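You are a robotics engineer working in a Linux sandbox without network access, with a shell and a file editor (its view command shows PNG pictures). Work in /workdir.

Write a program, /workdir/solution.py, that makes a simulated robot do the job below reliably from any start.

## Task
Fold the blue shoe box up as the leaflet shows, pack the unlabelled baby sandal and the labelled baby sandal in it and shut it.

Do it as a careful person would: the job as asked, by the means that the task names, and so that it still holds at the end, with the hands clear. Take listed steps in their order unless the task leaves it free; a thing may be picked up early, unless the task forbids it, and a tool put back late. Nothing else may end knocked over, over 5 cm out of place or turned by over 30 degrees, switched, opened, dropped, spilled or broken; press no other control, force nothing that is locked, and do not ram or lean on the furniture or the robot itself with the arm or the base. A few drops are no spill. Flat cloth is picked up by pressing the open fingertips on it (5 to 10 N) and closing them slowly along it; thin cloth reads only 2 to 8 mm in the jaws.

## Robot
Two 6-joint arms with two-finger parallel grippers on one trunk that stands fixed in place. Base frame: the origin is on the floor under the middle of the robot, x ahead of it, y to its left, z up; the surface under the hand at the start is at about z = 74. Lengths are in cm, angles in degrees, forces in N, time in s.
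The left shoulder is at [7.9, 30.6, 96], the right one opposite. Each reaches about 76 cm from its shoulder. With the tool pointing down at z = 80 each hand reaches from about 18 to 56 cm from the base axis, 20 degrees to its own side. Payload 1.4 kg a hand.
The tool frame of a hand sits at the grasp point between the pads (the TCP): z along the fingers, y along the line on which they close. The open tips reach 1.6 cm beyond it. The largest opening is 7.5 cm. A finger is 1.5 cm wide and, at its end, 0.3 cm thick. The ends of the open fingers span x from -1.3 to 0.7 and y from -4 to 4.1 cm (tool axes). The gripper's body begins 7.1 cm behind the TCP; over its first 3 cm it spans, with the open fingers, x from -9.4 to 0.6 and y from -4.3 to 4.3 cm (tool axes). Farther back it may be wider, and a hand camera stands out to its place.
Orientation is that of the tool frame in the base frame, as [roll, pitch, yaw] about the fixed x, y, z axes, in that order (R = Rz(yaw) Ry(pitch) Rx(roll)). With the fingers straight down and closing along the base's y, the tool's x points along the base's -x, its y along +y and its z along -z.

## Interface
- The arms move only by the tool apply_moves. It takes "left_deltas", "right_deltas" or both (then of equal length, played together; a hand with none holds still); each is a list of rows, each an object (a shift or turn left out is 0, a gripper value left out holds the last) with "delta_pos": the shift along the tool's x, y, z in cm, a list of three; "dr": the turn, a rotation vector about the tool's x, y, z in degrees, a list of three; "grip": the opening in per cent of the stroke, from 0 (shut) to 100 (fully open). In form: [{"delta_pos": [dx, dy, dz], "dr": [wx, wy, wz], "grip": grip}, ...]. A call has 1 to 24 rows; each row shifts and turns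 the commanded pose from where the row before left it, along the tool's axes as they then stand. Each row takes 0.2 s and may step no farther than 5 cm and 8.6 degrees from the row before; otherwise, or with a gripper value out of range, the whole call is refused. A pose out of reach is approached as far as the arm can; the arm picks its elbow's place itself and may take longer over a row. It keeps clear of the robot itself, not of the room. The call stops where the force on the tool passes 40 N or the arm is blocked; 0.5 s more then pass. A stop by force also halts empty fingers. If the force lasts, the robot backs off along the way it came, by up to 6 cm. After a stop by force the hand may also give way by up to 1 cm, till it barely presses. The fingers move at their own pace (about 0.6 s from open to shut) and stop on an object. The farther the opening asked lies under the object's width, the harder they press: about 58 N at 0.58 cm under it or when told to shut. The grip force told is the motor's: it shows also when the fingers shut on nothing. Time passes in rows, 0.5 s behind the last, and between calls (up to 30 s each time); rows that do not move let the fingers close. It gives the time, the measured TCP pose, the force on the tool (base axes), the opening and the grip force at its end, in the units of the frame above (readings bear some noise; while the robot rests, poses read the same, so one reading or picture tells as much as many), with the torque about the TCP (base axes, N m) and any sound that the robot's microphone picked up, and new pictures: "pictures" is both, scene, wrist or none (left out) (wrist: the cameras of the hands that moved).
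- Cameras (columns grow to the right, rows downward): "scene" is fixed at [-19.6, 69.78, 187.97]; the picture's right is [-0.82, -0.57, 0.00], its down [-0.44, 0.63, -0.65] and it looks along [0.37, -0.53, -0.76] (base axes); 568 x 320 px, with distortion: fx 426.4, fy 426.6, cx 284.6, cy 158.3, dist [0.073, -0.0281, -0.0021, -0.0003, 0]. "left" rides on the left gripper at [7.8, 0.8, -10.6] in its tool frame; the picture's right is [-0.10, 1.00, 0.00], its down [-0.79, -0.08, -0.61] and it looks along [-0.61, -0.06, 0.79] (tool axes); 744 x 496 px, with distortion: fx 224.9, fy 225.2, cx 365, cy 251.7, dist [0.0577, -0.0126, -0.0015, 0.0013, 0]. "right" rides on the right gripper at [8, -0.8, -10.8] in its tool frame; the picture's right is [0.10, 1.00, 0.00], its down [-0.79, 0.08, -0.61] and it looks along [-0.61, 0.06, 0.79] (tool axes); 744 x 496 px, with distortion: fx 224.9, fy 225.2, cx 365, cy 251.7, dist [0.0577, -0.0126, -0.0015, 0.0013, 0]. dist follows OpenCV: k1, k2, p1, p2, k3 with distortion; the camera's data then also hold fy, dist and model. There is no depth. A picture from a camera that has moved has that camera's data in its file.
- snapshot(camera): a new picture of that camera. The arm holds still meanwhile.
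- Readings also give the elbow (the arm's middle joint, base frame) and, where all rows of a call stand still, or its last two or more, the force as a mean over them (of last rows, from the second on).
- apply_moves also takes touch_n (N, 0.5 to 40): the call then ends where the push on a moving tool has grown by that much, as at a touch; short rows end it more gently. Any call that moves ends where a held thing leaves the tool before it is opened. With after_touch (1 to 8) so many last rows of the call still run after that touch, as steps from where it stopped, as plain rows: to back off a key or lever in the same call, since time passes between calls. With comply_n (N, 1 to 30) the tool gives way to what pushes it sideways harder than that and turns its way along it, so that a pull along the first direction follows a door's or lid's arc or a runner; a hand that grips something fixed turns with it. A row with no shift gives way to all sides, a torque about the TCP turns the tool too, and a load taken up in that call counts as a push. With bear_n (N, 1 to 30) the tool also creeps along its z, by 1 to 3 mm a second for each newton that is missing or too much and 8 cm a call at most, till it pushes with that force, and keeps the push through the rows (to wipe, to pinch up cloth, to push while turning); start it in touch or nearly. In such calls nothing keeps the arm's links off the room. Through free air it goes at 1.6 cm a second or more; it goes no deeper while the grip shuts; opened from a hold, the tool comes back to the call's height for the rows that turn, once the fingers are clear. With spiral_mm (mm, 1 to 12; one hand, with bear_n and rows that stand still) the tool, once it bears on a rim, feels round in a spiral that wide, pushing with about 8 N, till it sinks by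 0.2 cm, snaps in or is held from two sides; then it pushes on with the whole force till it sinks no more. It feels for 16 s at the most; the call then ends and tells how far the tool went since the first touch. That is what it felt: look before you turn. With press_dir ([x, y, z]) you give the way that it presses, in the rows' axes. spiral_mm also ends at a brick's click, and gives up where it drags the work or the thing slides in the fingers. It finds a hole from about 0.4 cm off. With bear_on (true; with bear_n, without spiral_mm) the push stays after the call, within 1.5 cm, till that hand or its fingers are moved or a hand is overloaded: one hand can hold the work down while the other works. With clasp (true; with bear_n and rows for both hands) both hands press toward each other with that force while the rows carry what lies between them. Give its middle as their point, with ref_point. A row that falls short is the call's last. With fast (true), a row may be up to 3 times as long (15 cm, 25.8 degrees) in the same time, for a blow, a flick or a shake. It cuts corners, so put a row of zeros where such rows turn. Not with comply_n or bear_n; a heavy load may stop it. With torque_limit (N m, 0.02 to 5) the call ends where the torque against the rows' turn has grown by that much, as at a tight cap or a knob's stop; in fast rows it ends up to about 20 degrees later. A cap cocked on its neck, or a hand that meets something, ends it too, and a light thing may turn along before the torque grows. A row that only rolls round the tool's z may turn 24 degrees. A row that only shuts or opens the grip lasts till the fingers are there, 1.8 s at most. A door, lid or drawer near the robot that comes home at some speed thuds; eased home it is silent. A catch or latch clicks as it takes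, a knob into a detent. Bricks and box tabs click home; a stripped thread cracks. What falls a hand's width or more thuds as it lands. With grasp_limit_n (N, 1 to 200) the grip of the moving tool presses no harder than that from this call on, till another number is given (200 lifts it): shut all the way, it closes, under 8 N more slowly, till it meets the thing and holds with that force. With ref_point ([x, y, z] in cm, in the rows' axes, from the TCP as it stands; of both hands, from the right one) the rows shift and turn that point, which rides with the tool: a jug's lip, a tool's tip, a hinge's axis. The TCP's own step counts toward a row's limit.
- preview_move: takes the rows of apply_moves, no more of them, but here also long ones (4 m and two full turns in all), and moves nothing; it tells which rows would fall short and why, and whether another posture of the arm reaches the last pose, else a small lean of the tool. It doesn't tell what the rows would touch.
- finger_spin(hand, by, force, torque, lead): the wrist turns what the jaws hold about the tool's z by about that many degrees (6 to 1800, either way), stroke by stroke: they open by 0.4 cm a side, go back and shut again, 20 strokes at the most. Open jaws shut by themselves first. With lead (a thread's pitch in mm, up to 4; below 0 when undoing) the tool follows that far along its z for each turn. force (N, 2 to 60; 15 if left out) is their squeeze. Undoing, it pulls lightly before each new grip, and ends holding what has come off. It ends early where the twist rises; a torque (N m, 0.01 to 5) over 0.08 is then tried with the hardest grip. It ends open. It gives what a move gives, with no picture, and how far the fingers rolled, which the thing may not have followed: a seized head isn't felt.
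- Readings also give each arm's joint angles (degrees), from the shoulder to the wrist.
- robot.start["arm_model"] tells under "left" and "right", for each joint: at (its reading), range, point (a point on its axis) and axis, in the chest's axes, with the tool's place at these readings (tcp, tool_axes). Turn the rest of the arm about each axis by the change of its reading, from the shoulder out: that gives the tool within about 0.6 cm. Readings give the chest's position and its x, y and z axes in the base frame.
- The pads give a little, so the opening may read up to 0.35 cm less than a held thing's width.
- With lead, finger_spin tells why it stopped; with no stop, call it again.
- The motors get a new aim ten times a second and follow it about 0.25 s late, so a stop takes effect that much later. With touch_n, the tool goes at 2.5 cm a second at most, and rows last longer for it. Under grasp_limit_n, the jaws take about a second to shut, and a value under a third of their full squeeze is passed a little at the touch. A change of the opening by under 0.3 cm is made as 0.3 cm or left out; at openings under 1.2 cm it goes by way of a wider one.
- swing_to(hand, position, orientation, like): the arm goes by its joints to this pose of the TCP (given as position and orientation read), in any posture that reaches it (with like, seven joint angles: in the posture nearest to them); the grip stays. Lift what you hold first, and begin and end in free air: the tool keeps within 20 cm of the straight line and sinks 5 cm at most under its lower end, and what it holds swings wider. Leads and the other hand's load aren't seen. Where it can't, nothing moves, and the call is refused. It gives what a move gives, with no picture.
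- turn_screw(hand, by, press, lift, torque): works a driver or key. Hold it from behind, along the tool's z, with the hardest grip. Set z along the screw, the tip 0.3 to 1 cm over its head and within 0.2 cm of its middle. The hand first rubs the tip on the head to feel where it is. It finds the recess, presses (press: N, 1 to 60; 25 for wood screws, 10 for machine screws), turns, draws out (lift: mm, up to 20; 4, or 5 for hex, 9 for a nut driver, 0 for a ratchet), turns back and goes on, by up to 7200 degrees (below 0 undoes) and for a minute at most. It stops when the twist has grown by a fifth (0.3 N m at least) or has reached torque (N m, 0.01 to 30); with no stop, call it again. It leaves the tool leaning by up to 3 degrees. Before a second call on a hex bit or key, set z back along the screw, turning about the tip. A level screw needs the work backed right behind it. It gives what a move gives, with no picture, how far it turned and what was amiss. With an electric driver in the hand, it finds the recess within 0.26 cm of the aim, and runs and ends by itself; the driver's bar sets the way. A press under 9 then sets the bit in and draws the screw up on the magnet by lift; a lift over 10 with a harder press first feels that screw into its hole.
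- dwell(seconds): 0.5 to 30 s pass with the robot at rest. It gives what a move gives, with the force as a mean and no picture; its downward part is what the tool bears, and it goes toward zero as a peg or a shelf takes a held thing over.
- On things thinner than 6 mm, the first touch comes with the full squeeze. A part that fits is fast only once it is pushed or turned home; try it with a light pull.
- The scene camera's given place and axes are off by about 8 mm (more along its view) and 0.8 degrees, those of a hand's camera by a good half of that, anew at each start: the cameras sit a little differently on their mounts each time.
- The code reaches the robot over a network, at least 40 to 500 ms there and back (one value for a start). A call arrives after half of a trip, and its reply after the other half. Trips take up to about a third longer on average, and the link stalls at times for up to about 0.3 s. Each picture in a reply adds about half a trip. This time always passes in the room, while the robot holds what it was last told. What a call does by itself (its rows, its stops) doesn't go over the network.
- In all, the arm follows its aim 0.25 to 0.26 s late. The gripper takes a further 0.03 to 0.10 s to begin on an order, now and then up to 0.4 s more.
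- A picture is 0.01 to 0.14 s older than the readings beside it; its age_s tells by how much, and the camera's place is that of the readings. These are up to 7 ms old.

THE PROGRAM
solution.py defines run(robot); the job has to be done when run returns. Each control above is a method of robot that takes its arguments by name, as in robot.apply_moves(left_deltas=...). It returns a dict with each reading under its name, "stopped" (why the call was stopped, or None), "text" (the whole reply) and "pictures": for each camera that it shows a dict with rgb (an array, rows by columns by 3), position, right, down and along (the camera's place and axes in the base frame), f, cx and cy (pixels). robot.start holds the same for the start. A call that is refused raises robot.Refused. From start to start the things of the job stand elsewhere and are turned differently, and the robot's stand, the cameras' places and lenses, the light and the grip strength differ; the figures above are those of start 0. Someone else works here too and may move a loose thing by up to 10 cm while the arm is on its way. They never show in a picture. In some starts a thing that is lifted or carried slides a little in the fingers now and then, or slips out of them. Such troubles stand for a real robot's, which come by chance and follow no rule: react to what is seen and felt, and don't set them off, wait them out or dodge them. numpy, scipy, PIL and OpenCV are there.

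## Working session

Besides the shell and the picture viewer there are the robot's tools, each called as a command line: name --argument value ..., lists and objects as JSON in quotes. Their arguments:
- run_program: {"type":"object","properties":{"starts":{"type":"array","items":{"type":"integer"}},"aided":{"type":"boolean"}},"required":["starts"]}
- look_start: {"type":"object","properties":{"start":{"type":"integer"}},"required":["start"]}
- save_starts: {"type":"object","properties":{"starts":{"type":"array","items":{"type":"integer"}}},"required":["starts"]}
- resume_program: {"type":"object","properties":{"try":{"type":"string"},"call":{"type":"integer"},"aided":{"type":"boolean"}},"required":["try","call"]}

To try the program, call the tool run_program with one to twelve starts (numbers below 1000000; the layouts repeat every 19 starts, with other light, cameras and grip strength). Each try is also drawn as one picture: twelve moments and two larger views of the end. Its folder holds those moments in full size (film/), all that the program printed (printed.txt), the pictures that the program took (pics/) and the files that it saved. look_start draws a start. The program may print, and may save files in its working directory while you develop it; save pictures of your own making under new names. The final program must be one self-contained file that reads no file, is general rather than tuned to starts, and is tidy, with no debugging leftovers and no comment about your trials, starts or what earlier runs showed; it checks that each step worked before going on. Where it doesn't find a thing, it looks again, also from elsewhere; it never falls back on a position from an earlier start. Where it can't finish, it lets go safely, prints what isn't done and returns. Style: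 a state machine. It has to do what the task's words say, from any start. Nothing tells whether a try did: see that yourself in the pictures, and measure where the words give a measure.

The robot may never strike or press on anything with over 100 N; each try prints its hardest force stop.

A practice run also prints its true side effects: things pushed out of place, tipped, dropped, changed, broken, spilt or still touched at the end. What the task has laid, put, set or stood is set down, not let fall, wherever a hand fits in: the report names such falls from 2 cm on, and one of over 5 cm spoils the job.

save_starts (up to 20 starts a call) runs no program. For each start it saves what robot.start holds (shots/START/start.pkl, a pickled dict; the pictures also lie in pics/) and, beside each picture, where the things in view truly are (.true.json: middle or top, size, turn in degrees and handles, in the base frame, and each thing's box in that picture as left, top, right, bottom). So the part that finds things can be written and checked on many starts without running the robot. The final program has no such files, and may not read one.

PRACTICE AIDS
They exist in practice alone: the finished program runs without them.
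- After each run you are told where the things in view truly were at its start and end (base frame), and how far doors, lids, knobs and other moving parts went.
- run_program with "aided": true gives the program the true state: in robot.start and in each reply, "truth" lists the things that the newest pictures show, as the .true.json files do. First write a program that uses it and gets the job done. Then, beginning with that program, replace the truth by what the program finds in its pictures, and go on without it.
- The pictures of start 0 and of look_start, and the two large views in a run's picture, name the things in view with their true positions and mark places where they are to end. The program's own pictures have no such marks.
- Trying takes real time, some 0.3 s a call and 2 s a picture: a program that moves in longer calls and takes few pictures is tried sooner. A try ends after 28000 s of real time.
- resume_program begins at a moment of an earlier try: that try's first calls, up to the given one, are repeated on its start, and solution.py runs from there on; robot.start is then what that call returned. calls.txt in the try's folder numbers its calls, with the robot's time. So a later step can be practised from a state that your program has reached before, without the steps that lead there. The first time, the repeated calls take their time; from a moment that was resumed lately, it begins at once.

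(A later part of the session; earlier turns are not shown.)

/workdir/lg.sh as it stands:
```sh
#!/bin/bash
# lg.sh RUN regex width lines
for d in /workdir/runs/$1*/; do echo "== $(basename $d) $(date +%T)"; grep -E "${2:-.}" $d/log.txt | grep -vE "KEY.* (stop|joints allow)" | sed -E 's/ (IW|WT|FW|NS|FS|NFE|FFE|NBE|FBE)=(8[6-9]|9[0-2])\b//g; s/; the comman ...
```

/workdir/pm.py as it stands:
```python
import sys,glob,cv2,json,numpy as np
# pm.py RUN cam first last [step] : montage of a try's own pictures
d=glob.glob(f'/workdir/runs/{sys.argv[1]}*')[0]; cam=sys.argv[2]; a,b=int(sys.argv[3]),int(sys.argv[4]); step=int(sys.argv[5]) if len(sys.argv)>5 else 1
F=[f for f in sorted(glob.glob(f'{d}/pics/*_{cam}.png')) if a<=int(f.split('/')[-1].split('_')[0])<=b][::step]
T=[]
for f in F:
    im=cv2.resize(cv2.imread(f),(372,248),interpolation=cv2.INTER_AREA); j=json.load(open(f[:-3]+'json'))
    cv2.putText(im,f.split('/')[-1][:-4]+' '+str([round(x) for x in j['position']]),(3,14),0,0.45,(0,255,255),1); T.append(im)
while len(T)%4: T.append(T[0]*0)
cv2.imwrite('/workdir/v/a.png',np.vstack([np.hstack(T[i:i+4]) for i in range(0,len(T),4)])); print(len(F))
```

View /workdir/v/b.png

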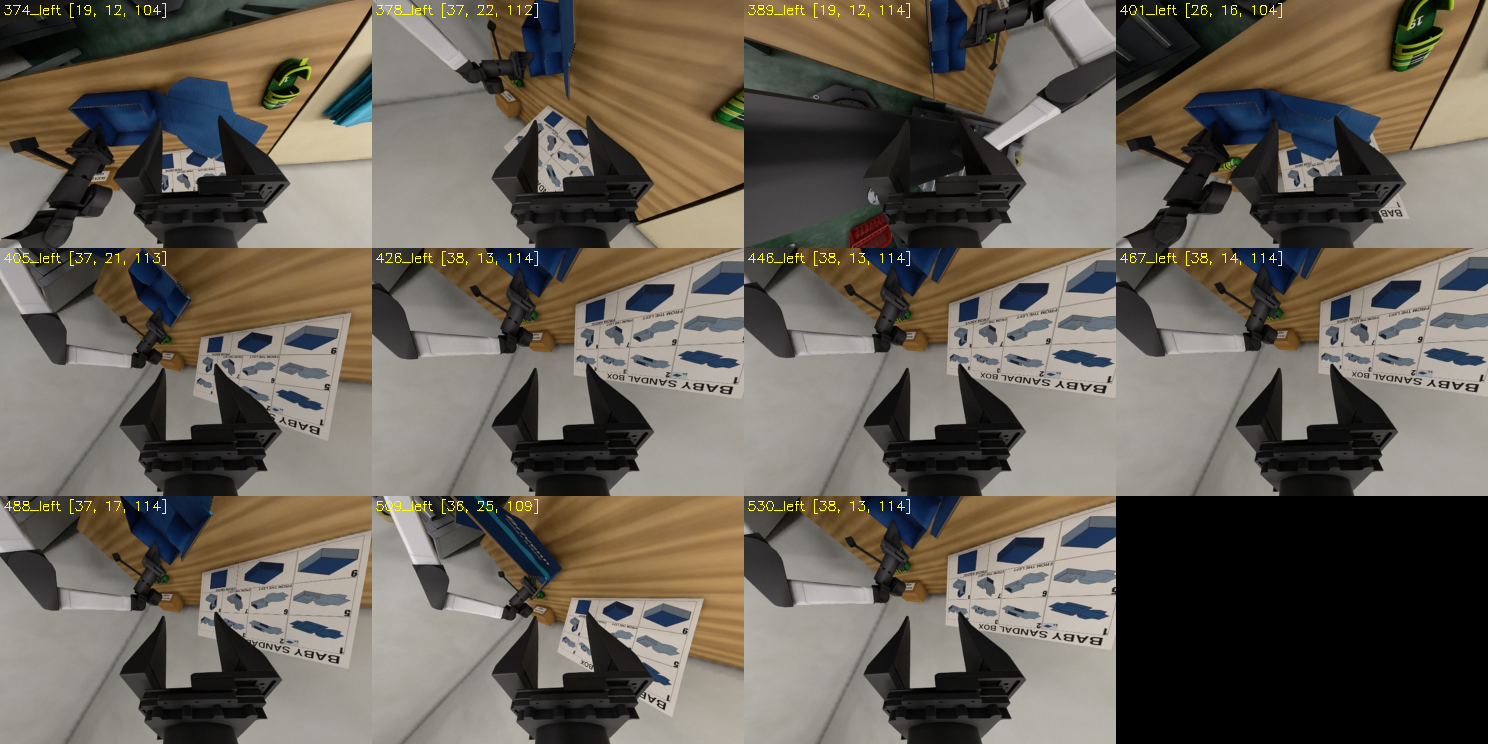

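View /workdir/v/a.png

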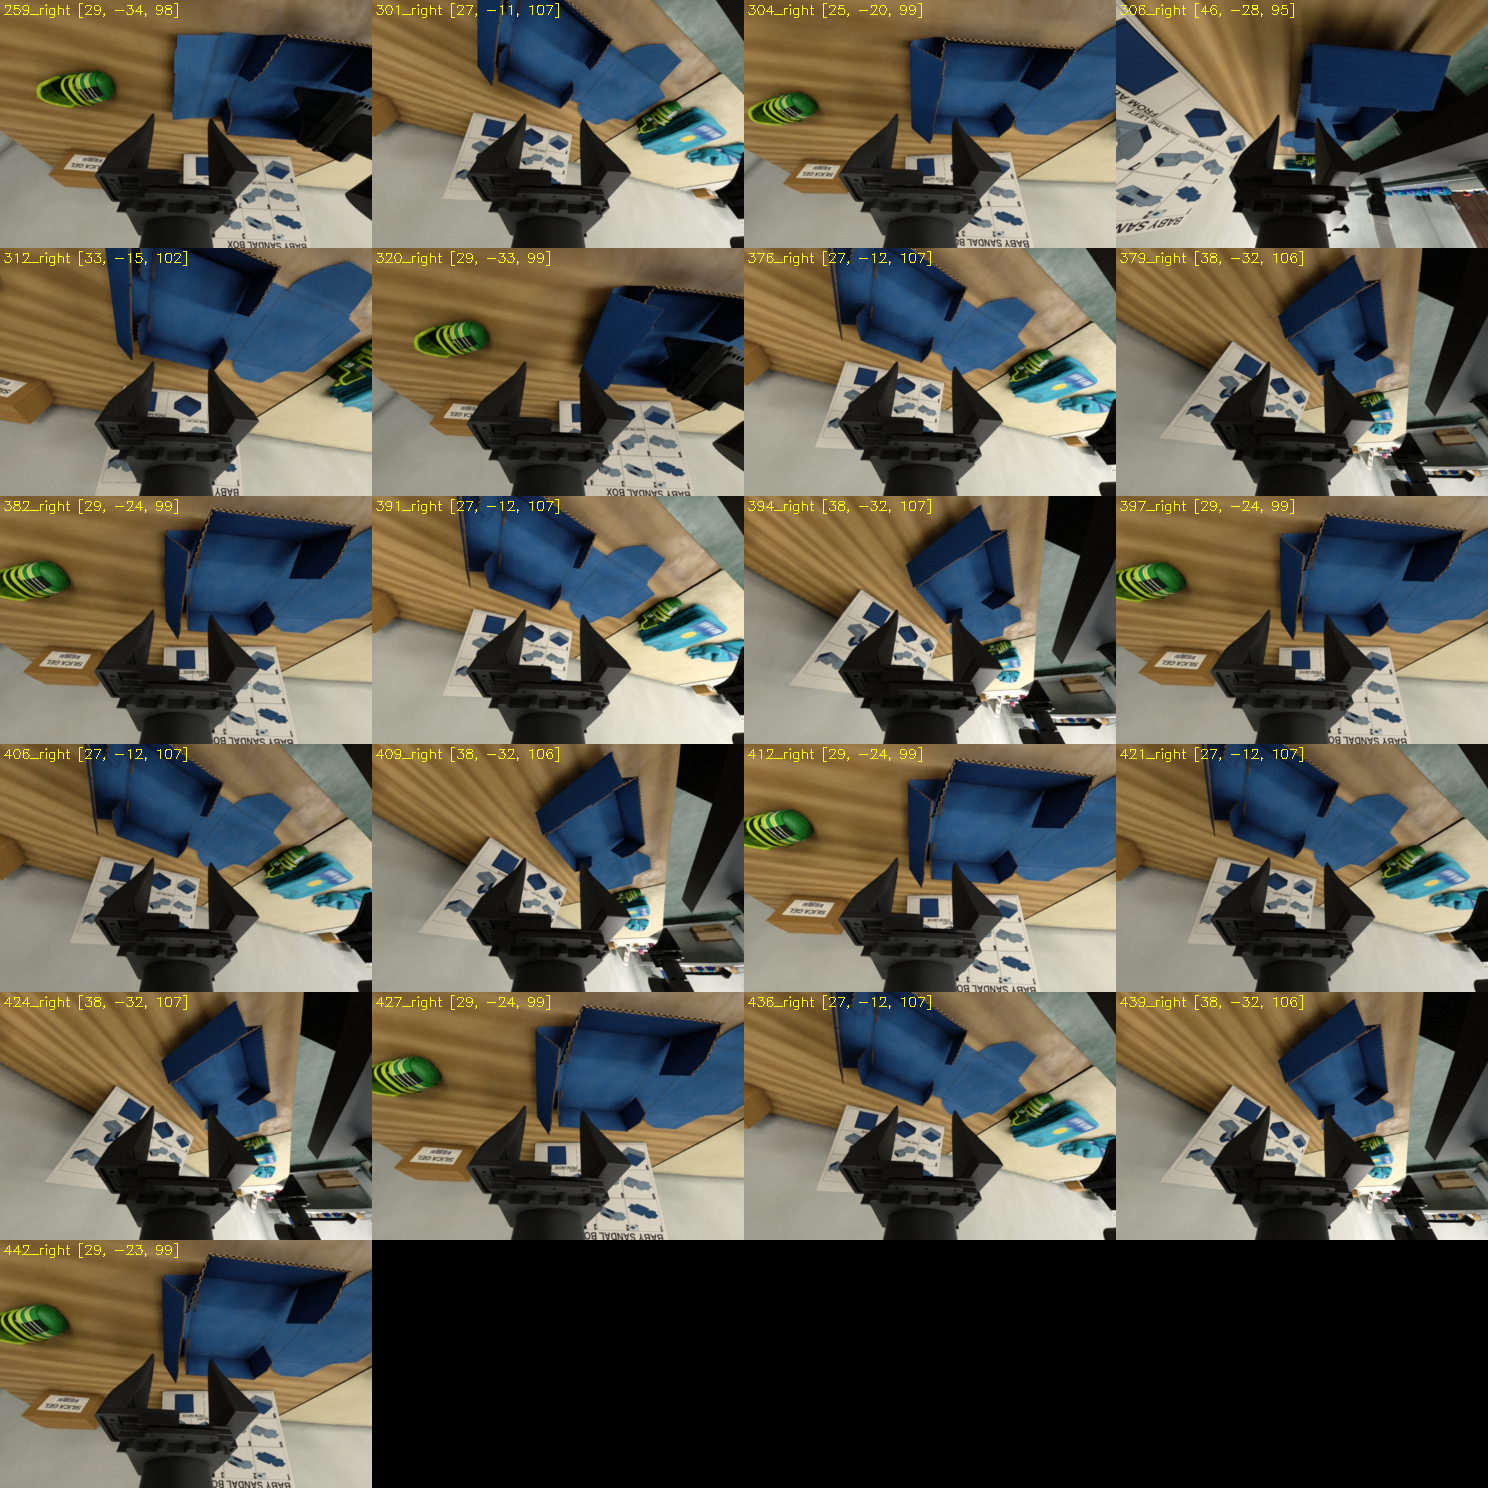

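```bash
cd /workdir && ls runs/102_start220; sed -n '225,345p' runs/102_start220/calls.txt | awk '{printf "%s | ", $0} END {print ""}' | cut -c1-6000; cat s/b_arms.py
```

```text
calls.txt
film
film.png
pics
printed.txt
solution.py
225 583.0 s apply_moves | 226 584.1 s apply_moves | 227 585.3 s apply_moves | 228 586.5 s apply_moves | 229 587.6 s apply_moves | 230 588.8 s apply_moves | 231 589.9 s apply_moves | 232 591.1 s apply_moves | 233 592.3 s apply_moves | 234 593.4 s apply_moves | 235 595.4 s apply_moves | 236 599.0 s apply_moves | 237 603.5 s apply_moves | 238 606.2 s apply_moves | 239 607.5 s apply_moves | 240 609.1 s apply_moves | 241 611.2 s apply_moves | 242 617.6 s apply_moves | 243 620.0 s apply_moves | 244 621.3 s apply_moves | 245 622.9 s apply_moves | 246 625.0 s apply_moves | 247 627.0 s apply_moves | 248 629.0 s apply_moves | 249 630.7 s apply_moves | 250 631.7 s swing_to | 251 632.6 s swing_to | 252 634.4 s apply_moves | 253 639.0 s apply_moves | 254 639.9 s swing_to | 255 640.9 s swing_to | 256 641.1 s snapshot | 257 644.2 s apply_moves | 258 644.5 s snapshot | 259 654.3 s apply_moves | 260 656.7 s apply_moves | 261 656.9 s snapshot | 262 661.2 s apply_moves | 263 661.4 s snapshot | 264 663.6 s apply_moves | 265 665.7 s apply_moves | 266 668.5 s apply_moves | 267 670.6 s apply_moves | 268 674.4 s apply_moves | 269 674.6 s snapshot | 270 677.2 s apply_moves | 271 678.2 s apply_moves | 272 682.7 s apply_moves | 273 683.0 s snapshot | 274 686.9 s apply_moves | 275 688.9 s apply_moves | 276 689.1 s snapshot | 277 691.8 s apply_moves | 278 695.9 s apply_moves | 279 697.1 s apply_moves | 280 698.2 s apply_moves | 281 699.4 s apply_moves | 282 700.5 s apply_moves | 283 701.7 s apply_moves | 284 702.8 s apply_moves | 285 704.0 s apply_moves | 286 705.1 s apply_moves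 | 287 706.3 s apply_moves | 288 707.4 s apply_moves | 289 708.6 s apply_moves | 290 709.7 s apply_moves | 291 711.0 s apply_moves | 292 712.1 s apply_moves | 293 714.1 s apply_moves | 294 716.1 s apply_moves | 295 717.6 s apply_moves | 296 721.2 s apply_moves | 297 724.9 s dwell | 298 726.5 s apply_moves | 299 728.0 s apply_moves | 300 731.8 s dwell | 301 733.4 s apply_moves | 302 734.9 s apply_moves | 303 736.9 s apply_moves | 304 738.4 s apply_moves | 305 740.4 s apply_moves | 306 742.0 s apply_moves | 307 745.3 s apply_moves | 308 749.1 s dwell | 309 750.6 s apply_moves | 310 752.2 s apply_moves | 311 755.9 s dwell | 312 757.5 s apply_moves | 313 759.1 s apply_moves | 314 761.0 s apply_moves | 315 762.6 s apply_moves | 316 765.0 s apply_moves | 317 766.7 s apply_moves | 318 769.1 s apply_moves | 319 771.2 s apply_moves | 320 773.4 s apply_moves | 321 775.4 s apply_moves | 322 776.3 s swing_to | 323 777.3 s swing_to | 324 779.0 s apply_moves | 325 783.6 s apply_moves | 326 784.6 s swing_to | 327 785.6 s swing_to | 328 785.8 s snapshot | 329 788.9 s apply_moves | 330 789.1 s snapshot | 331 799.0 s apply_moves | 332 801.5 s apply_moves | 333 801.8 s snapshot | 334 813.3 s apply_moves | 335 815.7 s apply_moves | 336 815.9 s snapshot | 337 818.5 s apply_moves | 338 819.8 s apply_moves | 339 820.8 s swing_to | 340 822.8 s apply_moves | 341 824.5 s apply_moves | 342 825.5 s swing_to | 343 825.7 s snapshot | 344 828.8 s apply_moves | 345 829.0 s snapshot | 

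# ---------------------------------------------------------------- moving the arms

FLIP = np.diag([1.0, -1.0, 1.0])


def read_pose(reply, hand):
    turn = Rotation.from_euler('xyz', reply[hand + '_orientation'], degrees=True)
    return vec(*reply[hand + '_position']), turn.as_matrix()


def euler(R):
    return Rotation.from_matrix(R).as_euler('xyz', degrees=True).tolist()


def blend(a, b, part):
    """The pose that lies this part of the way from a to b."""
    return a[0] + (b[0] - a[0]) * part, a[1] @ from_rotvec(to_rotvec(a[1].T @ b[1]) * part)


def rows_between(a, b, step=4.8, turn=8.4):
    return int(max(np.linalg.norm(b[0] - a[0]) / step,
                   np.linalg.norm(to_rotvec(a[1].T @ b[1])) / turn)) + 1


class Arms:
    """Moves the hands in true poses, which differ from the readings by joint offsets.

    With `mirrored` set, left and right change places in all that goes in or out.
    """

    def __init__(self, robot):
        self.robot, self.mirrored, self.clicks = robot, False, 0
        self.offset = {hand: np.zeros(6) for hand in SIDE}
        self.adrift = set()  # after a stop, a hand's commanded pose is known only roughly
        self.take(robot.start)
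        self.sent = dict(self.read)

    def mirror(self):
        self.mirrored = True
        self.take(self.reply)
        self.sent = {hand: self.reflect(self.sent[OTHER[hand]]) for hand in SIDE}

    def real(self, hand):
        return OTHER[hand] if self.mirrored else hand

    def reflect(self, pose):
        return (FLIP @ pose[0], FLIP @ pose[1] @ FLIP) if self.mirrored else pose

    def take(self, reply):
        self.reply = reply
        self.clicks += reply.get('heard', '').count('click')
        self.read = {h: self.reflect(read_pose(reply, self.real(h))) for h in SIDE}
        self.width = {h: reply[self.real(h) + '_width'] for h in SIDE}

    def joints(self, hand):
        return inverse(hand, *self.read[hand])

    def true_pose(self, hand, pose):
        return forward(hand, inverse(hand, *pose) + self.offset[hand])

    def at(self, hand, point=TIP):
        p, R = self.true_pose(hand, self.read[hand])
        return p + R @ point

    def axes(self, hand):
        return self.true_pose(hand, self.read[hand])[1]

    def order(self, hand, point, p, R, force=None):
        """The pose to ask for so that the tool point rests at p and exerts the force.

        At the end of its reach the tool is rolled or tilted by a few degrees.
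        """
        roll = inverse(hand, p - R @ point, R)[5] - self.offset[hand][5]
        R = R @ rot_z(np.sign(roll) * np.clip(abs(roll) + 3 - JOINT_MAX[5], 0, 14))
        for axes in tilted(hand, p, R, 14):
            q = inverse(hand, p - axes @ point, axes)
            if force is not None:
                q = q + joint_give(hand, q, point, force)
            if joint_margin(q - self.offset[hand]) >= 0.5:
                return forward(hand, q - self.offset[hand])
        raise Trouble('the %s hand cannot reach its goal' % self.real(hand))

    def swing(self, hand, p, R):
        pose = self.order(hand, TIP, p, R)
        p, R = self.reflect(pose)
        self.take(self.robot.swing_to(hand=self.real(hand), position=p.tolist(),
                                      orientation=euler(R)))
        self.sent[hand] = pose
        self.adrift.discard(hand)

    def rows(self, chain, grip):
        """The rows that lead through a chain of poses; grip is an opening in cm."""
        chain = [self.reflect(pose) for pose in chain]
        jaws = {} if grip is None else {'grip': min(grip / 7.5, 1) * 100}
        return [{'delta_pos': (a[1].T @ (b[0] - a[0])).tolist(),
                 'dr': to_rotvec(a[1].T @ b[1]).tolist(), **jaws} for a, b in zip(chain, chain[1:])]

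    def play(self, paths, grip=None, rest=0, **options):
        """Sends the hands through equally long lists of poses, and rests for some rows."""
        chains = {hand: [self.sent[hand]] for hand in paths}
        for goals in zip(*paths.values()):
            legs = {hand: (chains[hand][-1], goal) for hand, goal in zip(paths, goals)}
            count = max(rows_between(*leg) for leg in legs.values())
            for hand, leg in legs.items():
                chains[hand] += [blend(*leg, (i + 1) / count) for i in range(count)]
        for first in range(0, len(chains[hand]) + rest - 1, 24):
            parts = {hand: (chain + chain[-1:] * rest)[first:first + 25]
                     for hand, chain in chains.items()}
            rows = {self.real(hand) + '_deltas': self.rows(parts[hand], grip) for hand in paths}
            self.take(self.robot.apply_moves(**rows, **options))
            self.sent.update({hand: part[-1] for hand, part in parts.items()})
            if self.reply['stopped']:
                self.recover(paths)
                first += np.argmin([np.linalg.norm(p - self.sent[hand][0]) for p, _ in parts[hand]])
                self.play({hand: chain[first:] or chain[-1:] for hand, chain in chains.items()},
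                          grip, rest, **options)
                return
            if any('reach' in key for key in self.reply):
                self.sent.update({hand: self.read[hand] for hand in paths})
                raise Trouble('a move fell short')

    def recover(self, moved):
        """A stop relaxes both arms; the one that held still takes up its push again.

        Only a stop because something left the jaws is passed over: the steps check their grip.
        """
        why, before, self.sent = self.reply['stopped'], self.sent, dict(self.read)
        self.adrift = set(SIDE)
        for hand in set(SIDE) - set(moved):
            way_back = [blend(self.read[hand], before[hand], part) for part in (0.4, 0.7, 1)]
            self.play({hand: way_back})
        if 'held thing' not in why:
            raise Stopped(why)

    def follow(self, hand, stops, point=TIP, **options):
        """Takes a tool point through stops of (place, axes) or (place, axes, force)."""
        self.play({hand: [self.order(hand, point, *stop) for stop in stops]}, **options)

    def settle(self, hand, p, R, point=TIP):
        """Makes up for what friction has left the hand short of p, along the table."""
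        aim = p
        for _ in range(2):
            short = (p - self.at(hand, point)) * (1, 1, 0)
            if np.linalg.norm(short) > 0.4:
                aim = aim + short / max(np.linalg.norm(short) / 1.5, 1)
                self.follow(hand, [(aim, R)], point, rest=2)

    def line(self, hand, p, R, **options):
        """Goes straight to p, while the tool turns the way that the joints allow."""
        start, goal = self.sent[hand], self.order(hand, TIP, p, R)
        a, b = inverse(hand, *start), inverse(hand, *goal)
        count = max(rows_between(start, goal, 3, 7), int(abs(b - a)[5] / 7))
        self.play({hand: [(blend(start, goal, part)[0], forward(hand, a + (b - a) * part)[1])
                          for part in np.arange(1, count + 1) / count]}, **options)

    def travel(self, hand, p, R, point=TIP, height=0, **options):
        """Goes to p by the joints, with the fingertips at least this high on the way."""
        start, goal = self.sent[hand], self.order(hand, point, p, R)
        marks = [inverse(hand, *start)]
        for pose in (start, goal):
            tip = pose[0] + pose[1] @ TIP
            if tip[2] < height:
                tip[2] = height
                lifted = within_reach(hand, tip, pose[1], margin=2)
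                marks.append(inverse(hand, tip - lifted @ TIP, lifted))
        marks.append(inverse(hand, *goal))
        path = []
        for a, b in zip(marks, marks[1:]):
            count = max(rows_between(forward(hand, a), forward(hand, b), 4.3, 7.5),
                        int(abs(b - a).max() / 8) + 1)
            path += [forward(hand, a + (b - a) * (i + 1) / count) for i in range(count)]
        self.play({hand: path}, **options)

    def jaws(self, hand, opening, **options):
        self.play({hand: [self.sent[hand]]}, grip=opening, rest=2, **options)

    def wait(self, seconds):
        self.take(self.robot.dwell(seconds=seconds))

    def picture(self, name):
        """A new picture of a hand's camera or of the scene, with its camera."""
        real = self.real(name) if name in SIDE else name
        shot = self.robot.snapshot(camera=real)['pictures'][real]
        return self.seen(shot)

    def seen(self, shot):
        camera = Camera.of(shot)
        if self.mirrored:
            return np.ascontiguousarray(shot['rgb'][:, ::-1]), camera.mirrored()
        return shot['rgb'], camera
```

```bash
cd /workdir && cat s/z_dev.py | head -120; cat mk.py; cat runs/102_start220/pics/259_right.json; cat vz.py
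```

```text
# ---------------------------------------------------------------- development only
import pickle, base64, sys, traceback, zlib
np.set_printoptions(precision=1, suppress=True, linewidth=170)
_LOG = open('log.txt', 'w')
def log(*a):
    _LOG.write(' '.join(str(x) for x in a) + '\n'); _LOG.flush()
def fmt(v): return '(' + ' '.join('%.1f' % x for x in v) + ')'
def short(k): return ''.join(w[0] for w in k.split()).upper() if k not in ('far wing', 'flap') else {'far wing': 'FWi', 'flap': 'FL'}[k]
def fang(A): return ' '.join('%s=%.0f' % (short(k), v) for k, v in A.items() if abs(v) > 1.9)
class Halt(Exception): pass
class Spy:
    def __init__(s, robot):
        s.r = robot; s.start = robot.start; s.Refused = robot.Refused; s.things = {}; s.n = 0; s.time = 0; s.absorb(robot.start)
    def absorb(s, r):
        s.last = r; s.time = r.get('time', s.time)
        for t in r.get('truth', []): s.things[t['name']] = t
        if r.get('stopped') or any('reach' in k for k in r): log('!! STOP', r['time'], r['stopped'], [str(r[k])[-160:] for k in r if 'reach' in k], where())
        for k in r if 'time' in r else ():
            if not k.startswith(('left_', 'right_', 'chest', 'stop', 'left joints', 'right joints')) and k not in ('time', 'stopped', 'text', 'pictures', 'truth', 'arm_model'): log('!! KEY', r.get('time'), k, str(r[k])[:110], where(1))
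        return r
    def __getattr__(s, name):
        def call(**k):
            s.n += 1
            return s.absorb(getattr(s.r, name)(**k))
        return call
def where(n=3):
    f = sys._getframe(); o = []
    while f:
        if isinstance(f.f_locals.get('self'), Job) and f.f_code.co_name != 'work': o.append(f.f_code.co_name + ':' + str(f.f_lineno))
        f = f.f_back
    return '<'.join(o[:n])
def plain(x):
    if isinstance(x, Camera): return ('CAM', x.__dict__)
    if type(x) in (list, tuple): return type(x)(plain(v) for v in x)
    if type(x) is dict: return {k: plain(v) for k, v in x.items()}
    return x
def rich(x):
    if type(x) is tuple and len(x) == 2 and type(x[0]) is str and x[0] == 'CAM': return Camera(**x[1])
    if type(x) in (list, tuple): return type(x)(rich(v) for v in x)
    if type(x) is dict: return {k: rich(v) for k, v in x.items()}
    return x
class Dev(Job):
    limit, until, troubles, k, c, count, state = 3, None, 0, 0, 0, 0, None
    def true_angles(s):
        A = {}
        for n, t in s.arms.robot.things.items():
            if 'now' in t and 'shoe box' in n:
                n = n.replace('blue shoe box ', '').replace('lid ', '')
                a, b = ('far', 'near') if s.arms.mirrored else ('near', 'far')
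                A[n.replace('left', a).replace('right', b)] = t['now']
        return A
    def true_box(s):
        b = s.arms.robot.things.get('blue shoe box')
        if b is None: return None
        x, y, z = b['centre']
        return vec(x, -y, wrap(180 - b['yaw']), b['tilt']) if s.arms.mirrored else vec(x, y, b['yaw'], b['tilt'])
    def true_sandals(s):
        m = -1 if s.arms.mirrored else 1
        return ' '.join(n[0].upper() + fmt([t['centre'][0], m * t['centre'][1], t['centre'][2] - 74, wrap(m * (t['yaw'] + 90), 180), t.get('tilt', 0)]) for n, t in s.arms.robot.things.items() if n.endswith('baby sandal'))
    def note(s, tag, hand=None, point=TIP, every=1, sandals=False):
        s.count += 1
        if s.count % every: return
        a = s.arms; t = s.true_box(); o = ['##', tag, a.robot.time]
        if hand:
            p, R = a.true_pose(hand, a.sent[hand])
            o += [hand[0], fmt(a.at(hand, point) - 74 * UP if sandals else s.box.local(a.at(hand, point))), 'lag', fmt(s.box.axes.T @ (p + R @ point - a.at(hand, point))), 'w', a.width[hand]]
        log(*o, '' if t is None else fmt(t), s.true_sandals() if sandals else fang(s.true_angles()))
        if tag.startswith('TROUBLE'):
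            log('   at', ' < '.join('%s:%d' % (f.name, f.lineno) for f in traceback.extract_tb(sys.exc_info()[2])[::-1][:5]))
            if not DRY: s.arms.picture('scene')
            s.troubles += 1
            if s.troubles >= s.limit: raise Halt()
    def view(s, hand):
        v = Job.view(s, hand)
        if not DRY:
            s.k += 1
            pickle.dump(dict(hand=hand, rgb=v.rgb, cam=v.camera.__dict__, box=dict(s.box.__dict__), true=s.true_box(), angles=s.true_angles(), things=s.arms.robot.things, mirrored=s.arms.mirrored,
                             pose={h: (s.arms.at(h, 0 * TIP), s.arms.axes(h), s.arms.width[h]) for h in SIDE}, time=s.arms.robot.time, where=where()), open('view%03d.pkl' % s.k, 'wb'))
        return v
    def seen(s, hand, fit, angles, scans):
        t, T = s.true_box(), s.true_angles(); s.pending = ['look', s.k, hand[0], s.arms.robot.time, '%d/%d e%.1f' % (getattr(fit, 'count', 0), getattr(fit, 'wrong', 0), getattr(fit, 'error', 9)), '' if fit.good else 'BAD']
        s.pending += [fang({k: v for k, v in angles.items() if any(k in g[0] for g in scans)})] if type(scans) is tuple else [] if scans is None else [' '.join('%.2f%s' % (a, fmt(b)) for a, b in scans)]
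        s.pending += ['| dA', fang({k: angles[k] - T[k] for k in T if abs(angles[k] - T[k]) > 4})] if T else []
        if not fit.good: log(*s.pending, '' if t is None else fmt(t)); s.pending = None
    def adopt(s, hand, view, fit):
        Job.adopt(s, hand, view, fit); t = s.true_box()
        log(*s.pending, 'box', fmt(s.box.place), '' if t is None else 'err ' + fmt(s.box.place - t[:3]))
    def survey(s):
        try: Job.survey(s)
        finally:
            c = s.calibration; t = s.true_box()
            log('calib', len(c.views), getattr(c, 'residuals', None), '%.2f' % c.table, fmt(s.box.place), '' if t is None else 'err ' + fmt(s.box.place - t[:3]))
    def save(s, name, lost=False):
        if isinstance(name, State):
            s.state = name.name; name = name.name.lower()
            if s.until == s.state: s.until = None; s.save(name); raise Halt()
        s.c += 1; name = '%s%d' % (name, s.c)
        log('CHECKPOINT', name, s.arms.robot.time, 'lost' * lost)
        c = dict(s.calibration.__dict__); c['brightest'] = {h: b.copy() for h, b in (c['brightest'] or {}).items()}
        for b in c['brightest'].values(): b[:190] = 0; b[340:] = 0; b[:, :230] = 0; b[:, 520:] = 0
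        if len(c['places']) > 1 and s.state != 'LAY_OUT': c['brightest'] = {}
        rest = {k: v for k, v in s.__dict__.items() if k in ('held', 'tray', 'taken', 'state', 'c') or k not in ('arms', 'calibration', 'box', 'failures', 'pending', 'k', 'count', 'troubles', 'limit', 'until')}
        pickle.dump(dict(arms={k: v for k, v in s.arms.__dict__.items() if k not in ('robot', 'reply', 'read', 'width')}, cal=plain(c), box=s.box.__dict__, rest=rest, things=s.arms.robot.things, time=s.arms.robot.time, lost=lost), open(name + '.ck', 'wb'))
    def load(s, robot, d):
        s.arms = Arms(robot); s.arms.__dict__.update(d['arms']); s.arms.take(robot.start); s.__dict__.update(d['rest']); s.failures = Counter()
        robot.things = {**d['things'], **robot.things}; robot.time = d['time']
        s.calibration = Calibration.__new__(Calibration); s.calibration.__dict__.update(rich(d['cal']))
        s.box = Box(0, 0, 0, 74); s.box.__dict__.update(d['box'])
DRY = None
def run(robot):
    robot = Spy(robot)
    if STATE: j = Dev.__new__(Dev); j.load(robot, pickle.loads(zlib.decompress(base64.b64decode(STATE))))
    else: j = Dev(robot); j.state = 'SEARCH'
    globals()['JOB'] = j
    try: main(j); log('END', robot.time, robot.n, 'calls', j.troubles, 'troubles', fang(j.true_angles()))
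    except Halt: log('HALT', robot.time, fang(j.true_angles()))
    except Exception:
        log('!! EXC', traceback.format_exc()[-700:])
        if DRY: raise
import sys,base64,pickle,glob,re,zlib
# mk.py 'python body of main(j)' [run checkpoint]   (GO = j.work(State[j.state]))
body=sys.argv[1].replace('GO','j.work(State[j.state])'); state='None'
if body.endswith('.py'): body=open(body).read()
else: body='def main(j):\n'+''.join('    '+l+'\n' for l in body.split('\n'))
if len(sys.argv)>2:
    run,name=sys.argv[2:4]; f=sorted(glob.glob(f'runs/{run}*/{name}*.ck'))[0]; run=f.rsplit('/',1)[0]; b=open(f,'rb').read(); state=repr(base64.b64encode(zlib.compress(b)).decode()); t=pickle.loads(b)['time']
    print(f,[l.strip() for l in open(f'{run}/calls.txt') if abs(float(l.split()[1])-t)<0.06])
open('solution.py','w').write(''.join(open(f).read() for f in sorted(glob.glob('s/[a-z]_*.py')))+f'STATE={state}\n'+body)
{"position": [28.57, -33.5, 98.49], "right": [-0.153, 0.9882, -0.0022], "down": [0.7087, 0.1112, 0.6967], "along": [0.6887, 0.105, -0.7173], "f": 224.9, "cx": 365.0, "cy": 251.7, "fy": 225.2, "dist": [0.0577, -0.0126, -0.0015, 0.0013, 0], "model": "radial", "age_s": 0.025}import pickle,glob,cv2,numpy as np,sys,os
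exec(''.join(open(f).read() for f in sorted(glob.glob('/workdir/s/[a-e]_*.py'))))
np.set_printoptions(precision=1,suppress=True,linewidth=170)
def short(k): return ''.join(w[0] for w in k.split()).upper() if k not in ('far wing', 'flap') else {'far wing': 'FWi', 'flap': 'FL'}[k]
def fang(A): return ' '.join('%s=%.0f' % (short(k), v) for k, v in A.items() if abs(v) > 1.9)
def load(f):
    d=pickle.load(open(f,'rb')); d['camera']=Camera(**d['cam']); d['f']=f
    if d['box']:
        b=Box(0,0,0,74); b.__dict__.update(d['box']); b.angles={**dict.fromkeys(HINGES,0.),**b.angles}; d['B']=b
    return d
def draw(rgb,cam,angles,col=(255,255,0)):
    im=np.ascontiguousarray(rgb).copy()
    for n,(p,R) in panel_frames(angles).items():
        X=PANELS[n].rim@R.T+p; X=X[(X-cam.p)@cam.R[:,2]>2]
        for u in cam.project(X): cv2.circle(im,(int(round(u[0])),int(round(u[1]))),0,col,-1)
    return im
def montage(T,n=3,name='v/a.png'):
    T=list(T)
    while len(T)%n: T.append(T[0]*0)
    cv2.imwrite('/workdir/'+name,np.vstack([np.hstack(T[i:i+n]) for i in range(0,len(T),n)])[...,::-1])
def look(v,box,angles,slack,reaches=(20,14,8,5,3,3)):
    before=v.camera.within(box.origin,box.axes); swing = np.r_[np.radians(np.cross(UP, before.p)), UP] * 4
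    spread = np.diag(vec(1.5, 1.5, 0.3, 0.5, 0.5, 0.1) ** 2) + np.outer(swing, swing)
    return Fit(v,before,angles,spread,{**{n:3 for n in HINGES if angles[n]},**slack},reaches)
def get(r,k): return load(glob.glob(f'/workdir/runs/{r}*/view{k:03d}.pkl')[0])
def drawfit(v,cam,angles):
    im=np.ascontiguousarray(v.rgb).copy(); P,X,o,_=visible_edges(cam,panel_frames(angles)); u,n=image_normals(cam,P,X); off,fd=find_edges(v,u,n,o,3)
    for a,b,c in zip(u,o,fd): cv2.circle(im,(int(round(a[0])),int(round(a[1]))),1,((0,255,0) if b else (0,255,255)) if c else ((255,0,0) if b else (255,0,255)),-1)
    return im
```

```bash
cd /workdir && sed -n '200,256p' runs/102_start220/calls.txt | awk '{printf "%s %s %s| ", $1,$2,substr($4,1,5)} END {print ""}'; ls runs/102_start220/film; python3 pm.py 102_start220 right 186 259; for r in 094_start18 095_start2 095_start15; do ./lg.sh $r 'lock|roll|lifted|rolled|click|STOP' 200 40; done
```

```text
200 526.8 snaps| 201 529.2 apply| 202 529.4 snaps| 203 531.9 apply| 204 532.2 snaps| 205 534.3 apply| 206 536.3 apply| 207 539.2 apply| 208 550.0 dwell| 209 552.9 apply| 210 555.1 apply| 211 557.1 apply| 212 557.3 snaps| 213 559.5 apply| 214 564.0 apply| 215 564.2 snaps| 216 568.2 apply| 217 570.0 apply| 218 570.2 snaps| 219 572.9 apply| 220 576.7 apply| 221 577.9 apply| 222 579.0 apply| 223 580.2 apply| 224 581.8 apply| 225 583.0 apply| 226 584.1 apply| 227 585.3 apply| 228 586.5 apply| 229 587.6 apply| 230 588.8 apply| 231 589.9 apply| 232 591.1 apply| 233 592.3 apply| 234 593.4 apply| 235 595.4 apply| 236 599.0 apply| 237 603.5 apply| 238 606.2 apply| 239 607.5 apply| 240 609.1 apply| 241 611.2 apply| 242 617.6 apply| 243 620.0 apply| 244 621.3 apply| 245 622.9 apply| 246 625.0 apply| 247 627.0 apply| 248 629.0 apply| 249 630.7 apply| 250 631.7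 swing| 251 632.6 swing| 252 634.4 apply| 253 639.0 apply| 254 639.9 swing| 255 640.9 swing| 256 641.1 snaps| 
00_0s.png
01_40s.png
02_66s.png
03_109s.png
04_162s.png
05_240s.png
06_308s.png
07_435s.png
08_611s.png
09_786s.png
10_867s.png
11_990s.png
11
== 094_start18 17:41:11
## lifted 72.5 r (42.1 -39.3 4.7) lag (0.2 -0.1 0.4) w 4.44 (54.3 -14.0 24.0 0.0) U(50.0 33.0 2.6 -32.0 0.0) L(42.1 -39.6 5.0 10.0 1.0)
## lifted 751.9 r (-4.3 -16.5 9.1) lag (0.1 0.4 0.3) w 0.0 (38.4 -12.0 4.0 0.0) NFE=81 NS=82 FW=47 WT=8 IW=7 FFE=85
## roll 60 35 754.1 r (-4.2 -11.8 10.8) lag (0.0 0.4 0.2) w 3.98 (38.4 -12.0 4.0 0.0) NS=80 FW=73 WT=7 IW=6
## roll 87 43 757.5 r (-4.1 -6.2 10.7) lag (0.0 0.9 0.1) w 7.46 (38.4 -12.0 4.0 0.0) NFE=94 NS=80 WT=24 IW=14 FFE=102
## roll 87 80 760.8 r (-4.1 -4.6 8.3) lag (0 0.3 -0.6) w 7.47 (38.4 -12.0 4.0 0.0) NFE=95 NS=80 WT=30 IW=46 FFE=102
## roll 87 116 764.2 r (-4.0 -4.2 5.9) lag (-0.1 -0.2 -1.2) w 5.78 (38.4 -12.0 4.0 0.0) NS=82 WT=21 IW=85 FS=85 FFE=94
## roll 89 152 767.7 r (-4.0 -5.9 4.4) lag (0.1 0.2 -2.0) w 3.49 (38.4 -12.0 4.0 0.0) NS=84 WT=21 IW=111 FS=85
CHECKPOINT rolled13 767.7 
## lock 3 F(0.8 -0.5 4.3) 769.6 r (-4.3 -7.9 4.8) lag (-1.2 -0.4 -0.8) w 3.06 (38.4 -12.0 4.0 0.0) NS=85 WT=27 IW=110 FS=85
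## lock 1.6 F(2.6 -1.5 8.1) 772.3 r (-4.3 -8.4 4.7) lag (-1.1 0.1 -1.4) w 1.74 (38.4 -12.0 4.0 0.0) WT=39 IW=117
## lock 0 F(6.3 -1.2 7.1) 773.8 r (-4.3 -8.8 4.7) lag (-1.1 0.5 -1.3) w 0.72 (38.4 -12.0 4.0 0.0) WT=52 IW=126
## lock 1.05 F(-1.6 -0.2 24.7) 777.3 r (-5.5 -8.8 2.4) lag (-4.0 -0.2 -3.7) w 1.1 (38.4 -12.0 4.0 0.0) WT=71 IW=105
## lock 0 F(-0.6 -0.2 24.3) 782.7 r (-5.5 -9.0 2.4) lag (-4.0 0.0 -3.7) w 0.76 (38.4 -12.0 4.0 0.0) WT=72 IW=108
!! KEY 784.2 heard click, click lock_front:1387
## lock 1.05 F(0.0 -0.6 22.7) 784.2 r (-5.4 -8.9 2.2) lag (-4.0 -0.1 -3.5) w 1.04 (38.4 -12.0 4.0 0.0) WT=85 IW=95
## lock 0 F(2.0 -0.5 24.0) 789.7 r (-5.5 -9.0 2.2) lag (-4.0 0 -3.5) w 0.77 (38.4 -12.0 4.0 0.0)
## lock 2 F(0.3 -1.3 24.7) 791.4 r (-5.5 -9.2 2.2) lag (-4.0 0.2 -3.5) w 1.96 (38.4 -12.0 4.0 0.0)
## lock 3 F(1.7 0.8 -1.4) 793.3 r (-5.7 -8.6 3.6) lag (0.2 0.3 0.4) w 2.96 (38.4 -12.0 4.0 0.0)
## lifted 987.1 l (49.6 33.6 10.0) lag (0.1 0 0.6) w 4.42 (39.6 -9.4 -30.0 0.0) U(49.9 32.9 10.5 -32.0 1.0) L(39.9 -52.1 2.6 0.0 0.0)
## lifted 1027.3 r (39.7 -51.2 10.1) lag (0.2 -0.2 0.6) w 4.42 (39.9 -9.2 -29.0 0.0) U(42.1 -5.6 2.9 -31.0 0.0) L(39.7 -51.6 10.6 0.0 1.0)
== 095_start2 17:41:11
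## lifted 65.4 r (56.3 -26.9 4.8) lag (0.0 0.0 0.3) w 4.5 (51.6 4.5 18.0 0.0) U(55.8 -27.1 5.4 20.0 0.0) L(35.8 53.9 2.6 -59.0 0.0)
## lifted 572.5 r (-4.1 -16.4 9.0) lag (-0.1 0.3 0.4) w 0.0 (36.8 -11.5 6.0 0.0) NFE=79 IW=7 WT=7 NS=80 FW=47 FFE=85
## roll 48 35 573.5 r (-4.0 -13.8 10.1) lag (-0.2 0.3 0.1) w 1.98 (36.8 -11.5 6.0 0.0) NFE=81 IW=7 WT=8 NS=78 FW=60
## roll 82 35 576.4 r (-3.9 -7.5 11.1) lag (-0.2 0.5 0.3) w 7.48 (36.8 -11.5 6.0 0.0) IW=9 WT=11 NS=77
## roll 87 68 579.3 r (-3.8 -4.6 9.1) lag (-0.3 0.1 -0.5) w 7.48 (36.8 -11.5 6.0 0.0) NFE=102 IW=14 WT=46 NS=78 FS=85 FFE=104
## roll 87 104 582.2 r (-3.8 -4.0 7.2) lag (-0.4 -0.2 -1.5) w 6.78 (36.8 -11.5 6.0 0.0) NFE=108 IW=47 WT=38 NS=81 FW=93 FS=83 FFE=113
## roll 88 140 585.1 r (-3.8 -4.5 6.5) lag (-0.2 -0.6 -3.4) w 4.4 (36.8 -11.5 6.0 0.0) NFE=103 IW=81 WT=15 NS=82 FS=83 FFE=106
CHECKPOINT rolled11 586.6 
## lock 3 F(2.5 0.4 15.5) 588.4 r (-3.9 -7.3 6.7) lag (-1.5 -1.0 -2.7) w 3.22 (36.8 -11.5 6.0 0.0) NFE=101 WT=13 NS=83 FS=84 FFE=104
## lock 1.6 F(3.9 1.4 18.1) 590.6 r (-4.0 -7.8 6.9) lag (-1.4 -0.5 -3.5) w 1.88 (36.8 -11.5 6.0 0.0) NFE=100 WT=13 NS=84 FS=84 FFE=103
## lock 0 F(5.6 1.1 18.6) 596.8 r (-4.1 -8.4 6.8) lag (-1.4 0.1 -3.4) w 0.68 (36.7 -11.4 6.0 0.0) IW=116 WT=28
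!! STOP 599.3 stopped in row 10 (left hand): the force on the tool passed its limit at 44 N (the readings are from after the stop) [] lock_front:1384<front:1822
## lock 3 F(1.5 -0.3 11.6) 601.9 r (-5.2 -7.7 6.0) lag (-0.2 -0.6 -2.0) w 3.04 (36.4 -11.4 5.0 0.0) IW=95 WT=27 NS=83
## lock 1.6 F(-1.3 2.5 15.4) 604.8 r (-5.3 -7.7 5.8) lag (-0.2 -0.5 -2.4) w 1.72 (36.3 -11.4 5.0 0.0) IW=112 WT=28 NS=85
## lock 0 F(-0.1 2.2 14.1) 606.3 r (-5.3 -8.0 5.7) lag (-0.2 -0.3 -2.3) w 1.28 (36.3 -11.4 5.0 0.0) IW=117 WT=35
!! STOP 609.1 stopped in row 10 (left hand): the held thing left the tool [] lock_front:1384<front:1822
## lock 1.05 F(-2.2 -0.5 24.3) 613.7 r (-6.2 -8.3 2.7) lag (-2.8 -0.5 -3.6) w 1.1 (36.3 -11.4 5.0 0.0) IW=107 WT=70
## lock 0 F(-0.7 1.2 25.2) 619.3 r (-6.3 -8.3 2.7) lag (-2.7 -0.4 -3.6) w 0.8 (36.3 -11.4 5.0 0.0) IW=108 WT=72
!! KEY 620.7 heard click, click lock_front:1388
## lock 1.05 F(-1.7 1.2 24.1) 620.7 r (-6.2 -8.3 2.6) lag (-2.8 -0.4 -3.5) w 1.08 (36.3 -11.4 5.0 0.0)
## lock 0 F(-0.9 0.0 24.0) 625.8 r (-6.3 -8.3 2.6) lag (-2.7 -0.4 -3.5) w 0.8 (36.3 -11.4 5.0 0.0)
## lock 2 F(-0.9 1.1 25.2) 627.2 r (-6.3 -8.8 2.6) lag (-2.7 0.0 -3.5) w 2.0 (36.3 -11.4 5.0 0.0)
## lock 3 F(-0.3 0.7 -0.3) 629.0 r (-5.9 -8.6 3.3) lag (0.5 0.3 0.6) w 3.0 (36.3 -11.4 5.0 0.0)
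## lifted 813.0 r (62.7 -34.2 10.4) lag (0.1 0.3 0.9) w 4.48 (38.3 -9.3 -30.0 0.0) U(62.0 -34.2 11.0 -3.0 3.0) L(35.8 53.9 2.6 -59.0 0.0)
## lifted 847.6 l (36.5 54.1 10.7) lag (-0.2 0.0 0.6) w 4.42 (38.3 -9.3 -30.0 0.0) U(41.1 -6.2 2.9 -32.0 0.0) L(35.5 53.8 11.3 -60.0 1.0)
== 095_start15 17:41:11
## lifted 84.2 r (30.6 -46.7 5.0) lag (0.2 -0.1 0.1) w 4.46 (36.0 -11.9 2.0 0.0) U(31.0 37.4 2.6 12.0 0.0) L(30.5 -47.1 5.7 24.0 1.0)
## lifted 575.1 r (-4.3 -16.4 9.0) lag (0.1 0.2 0.4) w 0.0 (38.4 -12.1 3.0 0.0) IW=7 NFE=81 WT=7 FW=47 FFE=83 NS=84 FS=85
## roll 72 35 578.6 r (-4.1 -9.3 11.1) lag (0.0 0.2 0.4) w 5.98 (38.4 -12.1 3.0 0.0) IW=6 WT=6 NS=81 FS=83
## roll 87 55 582.1 r (-4.1 -5.4 10.0) lag (0 0.5 -0.3) w 7.48 (38.4 -12.0 3.0 0.0) IW=14 NFE=107 WT=33 FW=93 FFE=112 NS=81 FS=83
## roll 87 92 585.7 r (-4.0 -4.3 7.6) lag (-0.1 0.1 -1.0) w 7.48 (38.4 -12.0 3.0 0.0) IW=41 NFE=104 WT=41 FFE=108 NS=81 FS=83
## roll 88 128 589.2 r (-4.0 -4.6 6.5) lag (0 0.0 -2.7) w 5.02 (38.4 -12.0 3.0 0.0) IW=74 NFE=101 WT=24 FFE=103 NS=82 FS=83
CHECKPOINT rolled11 592.1 
!! STOP 594.2 stopped in row 6 (right hand): the held thing left the tool [] lock_front:1381<front:1822
!! STOP 597.4 stopped in row 3 (right hand): the held thing left the tool [] lock_front:1381<front:1822
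## lock 3 F(-0.9 -0.3 1.7) 600.9 r (-4.6 -7.9 3.9) lag (-0.8 -0.4 0.1) w 2.98 (38.4 -12.0 3.0 0.0) IW=111 WT=37
!! STOP 603.4 stopped in row 6 (right hand): the held thing left the tool [] lock_front:1382<front:1822
## lock 1.6 F(2.0 0.0 1.9) 607.7 r (-4.8 -8.4 3.7) lag (-0.6 0.1 -0.4) w 1.48 (38.4 -12.0 3.0 0.0) IW=124 WT=43
## lock 0 F(3.0 0.9 3.7) 609.9 r (-4.9 -8.7 3.7) lag (-0.6 0.4 -0.3) w 0.68 (38.4 -12.0 3.0 0.0) IW=124 WT=55
## lock 1.05 F(-2.3 -2.6 26.6) 613.5 r (-5.6 -8.6 2.6) lag (-3.9 -0.4 -4.0) w 1.04 (38.4 -12.0 3.0 0.0) IW=107 WT=70
## lock 0 F(-1.4 -1.4 25.3) 619.2 r (-5.6 -8.8 2.6) lag (-3.9 -0.2 -4.0) w 0.72 (38.4 -12.0 3.0 0.0) IW=108 WT=73
!! KEY 620.8 heard click, click lock_front:1388
## lock 1.05 F(0.1 -0.8 23.9) 620.8 r (-5.6 -8.8 2.5) lag (-3.9 -0.3 -3.9) w 1.02 (38.4 -12.0 3.0 0.0) IW=97 WT=83
## lock 0 F(-1.8 -2.1 25.0) 626.3 r (-5.6 -8.8 2.4) lag (-3.9 -0.2 -3.8) w 0.74 (38.4 -11.9 3.0 0.0)
## lock 2 F(-0.4 -2.2 25.0) 628.1 r (-5.6 -9.1 2.4) lag (-3.9 0.1 -3.8) w 2.02 (38.4 -11.9 3.0 0.0)
## lock 3 F(1.0 0.1 -0.8) 630.1 r (-5.7 -8.3 3.6) lag (0.2 0.1 0.4) w 3.02 (38.4 -11.9 3.0 0.0)
## lifted 836.1 l (29.5 38.1 11.1) lag (0.1 0.2 0.3) w 4.4 (39.3 -9.6 -31.0 0.0) U(30.9 37.2 11.5 12.0 0.0) L(39.8 -52.5 2.6 -2.0 0.0)
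## lifted 878.7 r (40.0 -52.1 10.9) lag (0.2 0.0 0.5) w 4.52 (39.4 -9.6 -31.0 0.0) U(41.5 -6.0 2.9 -32.0 0.0) L(39.9 -52.8 11.5 -1.0 0.0)
```

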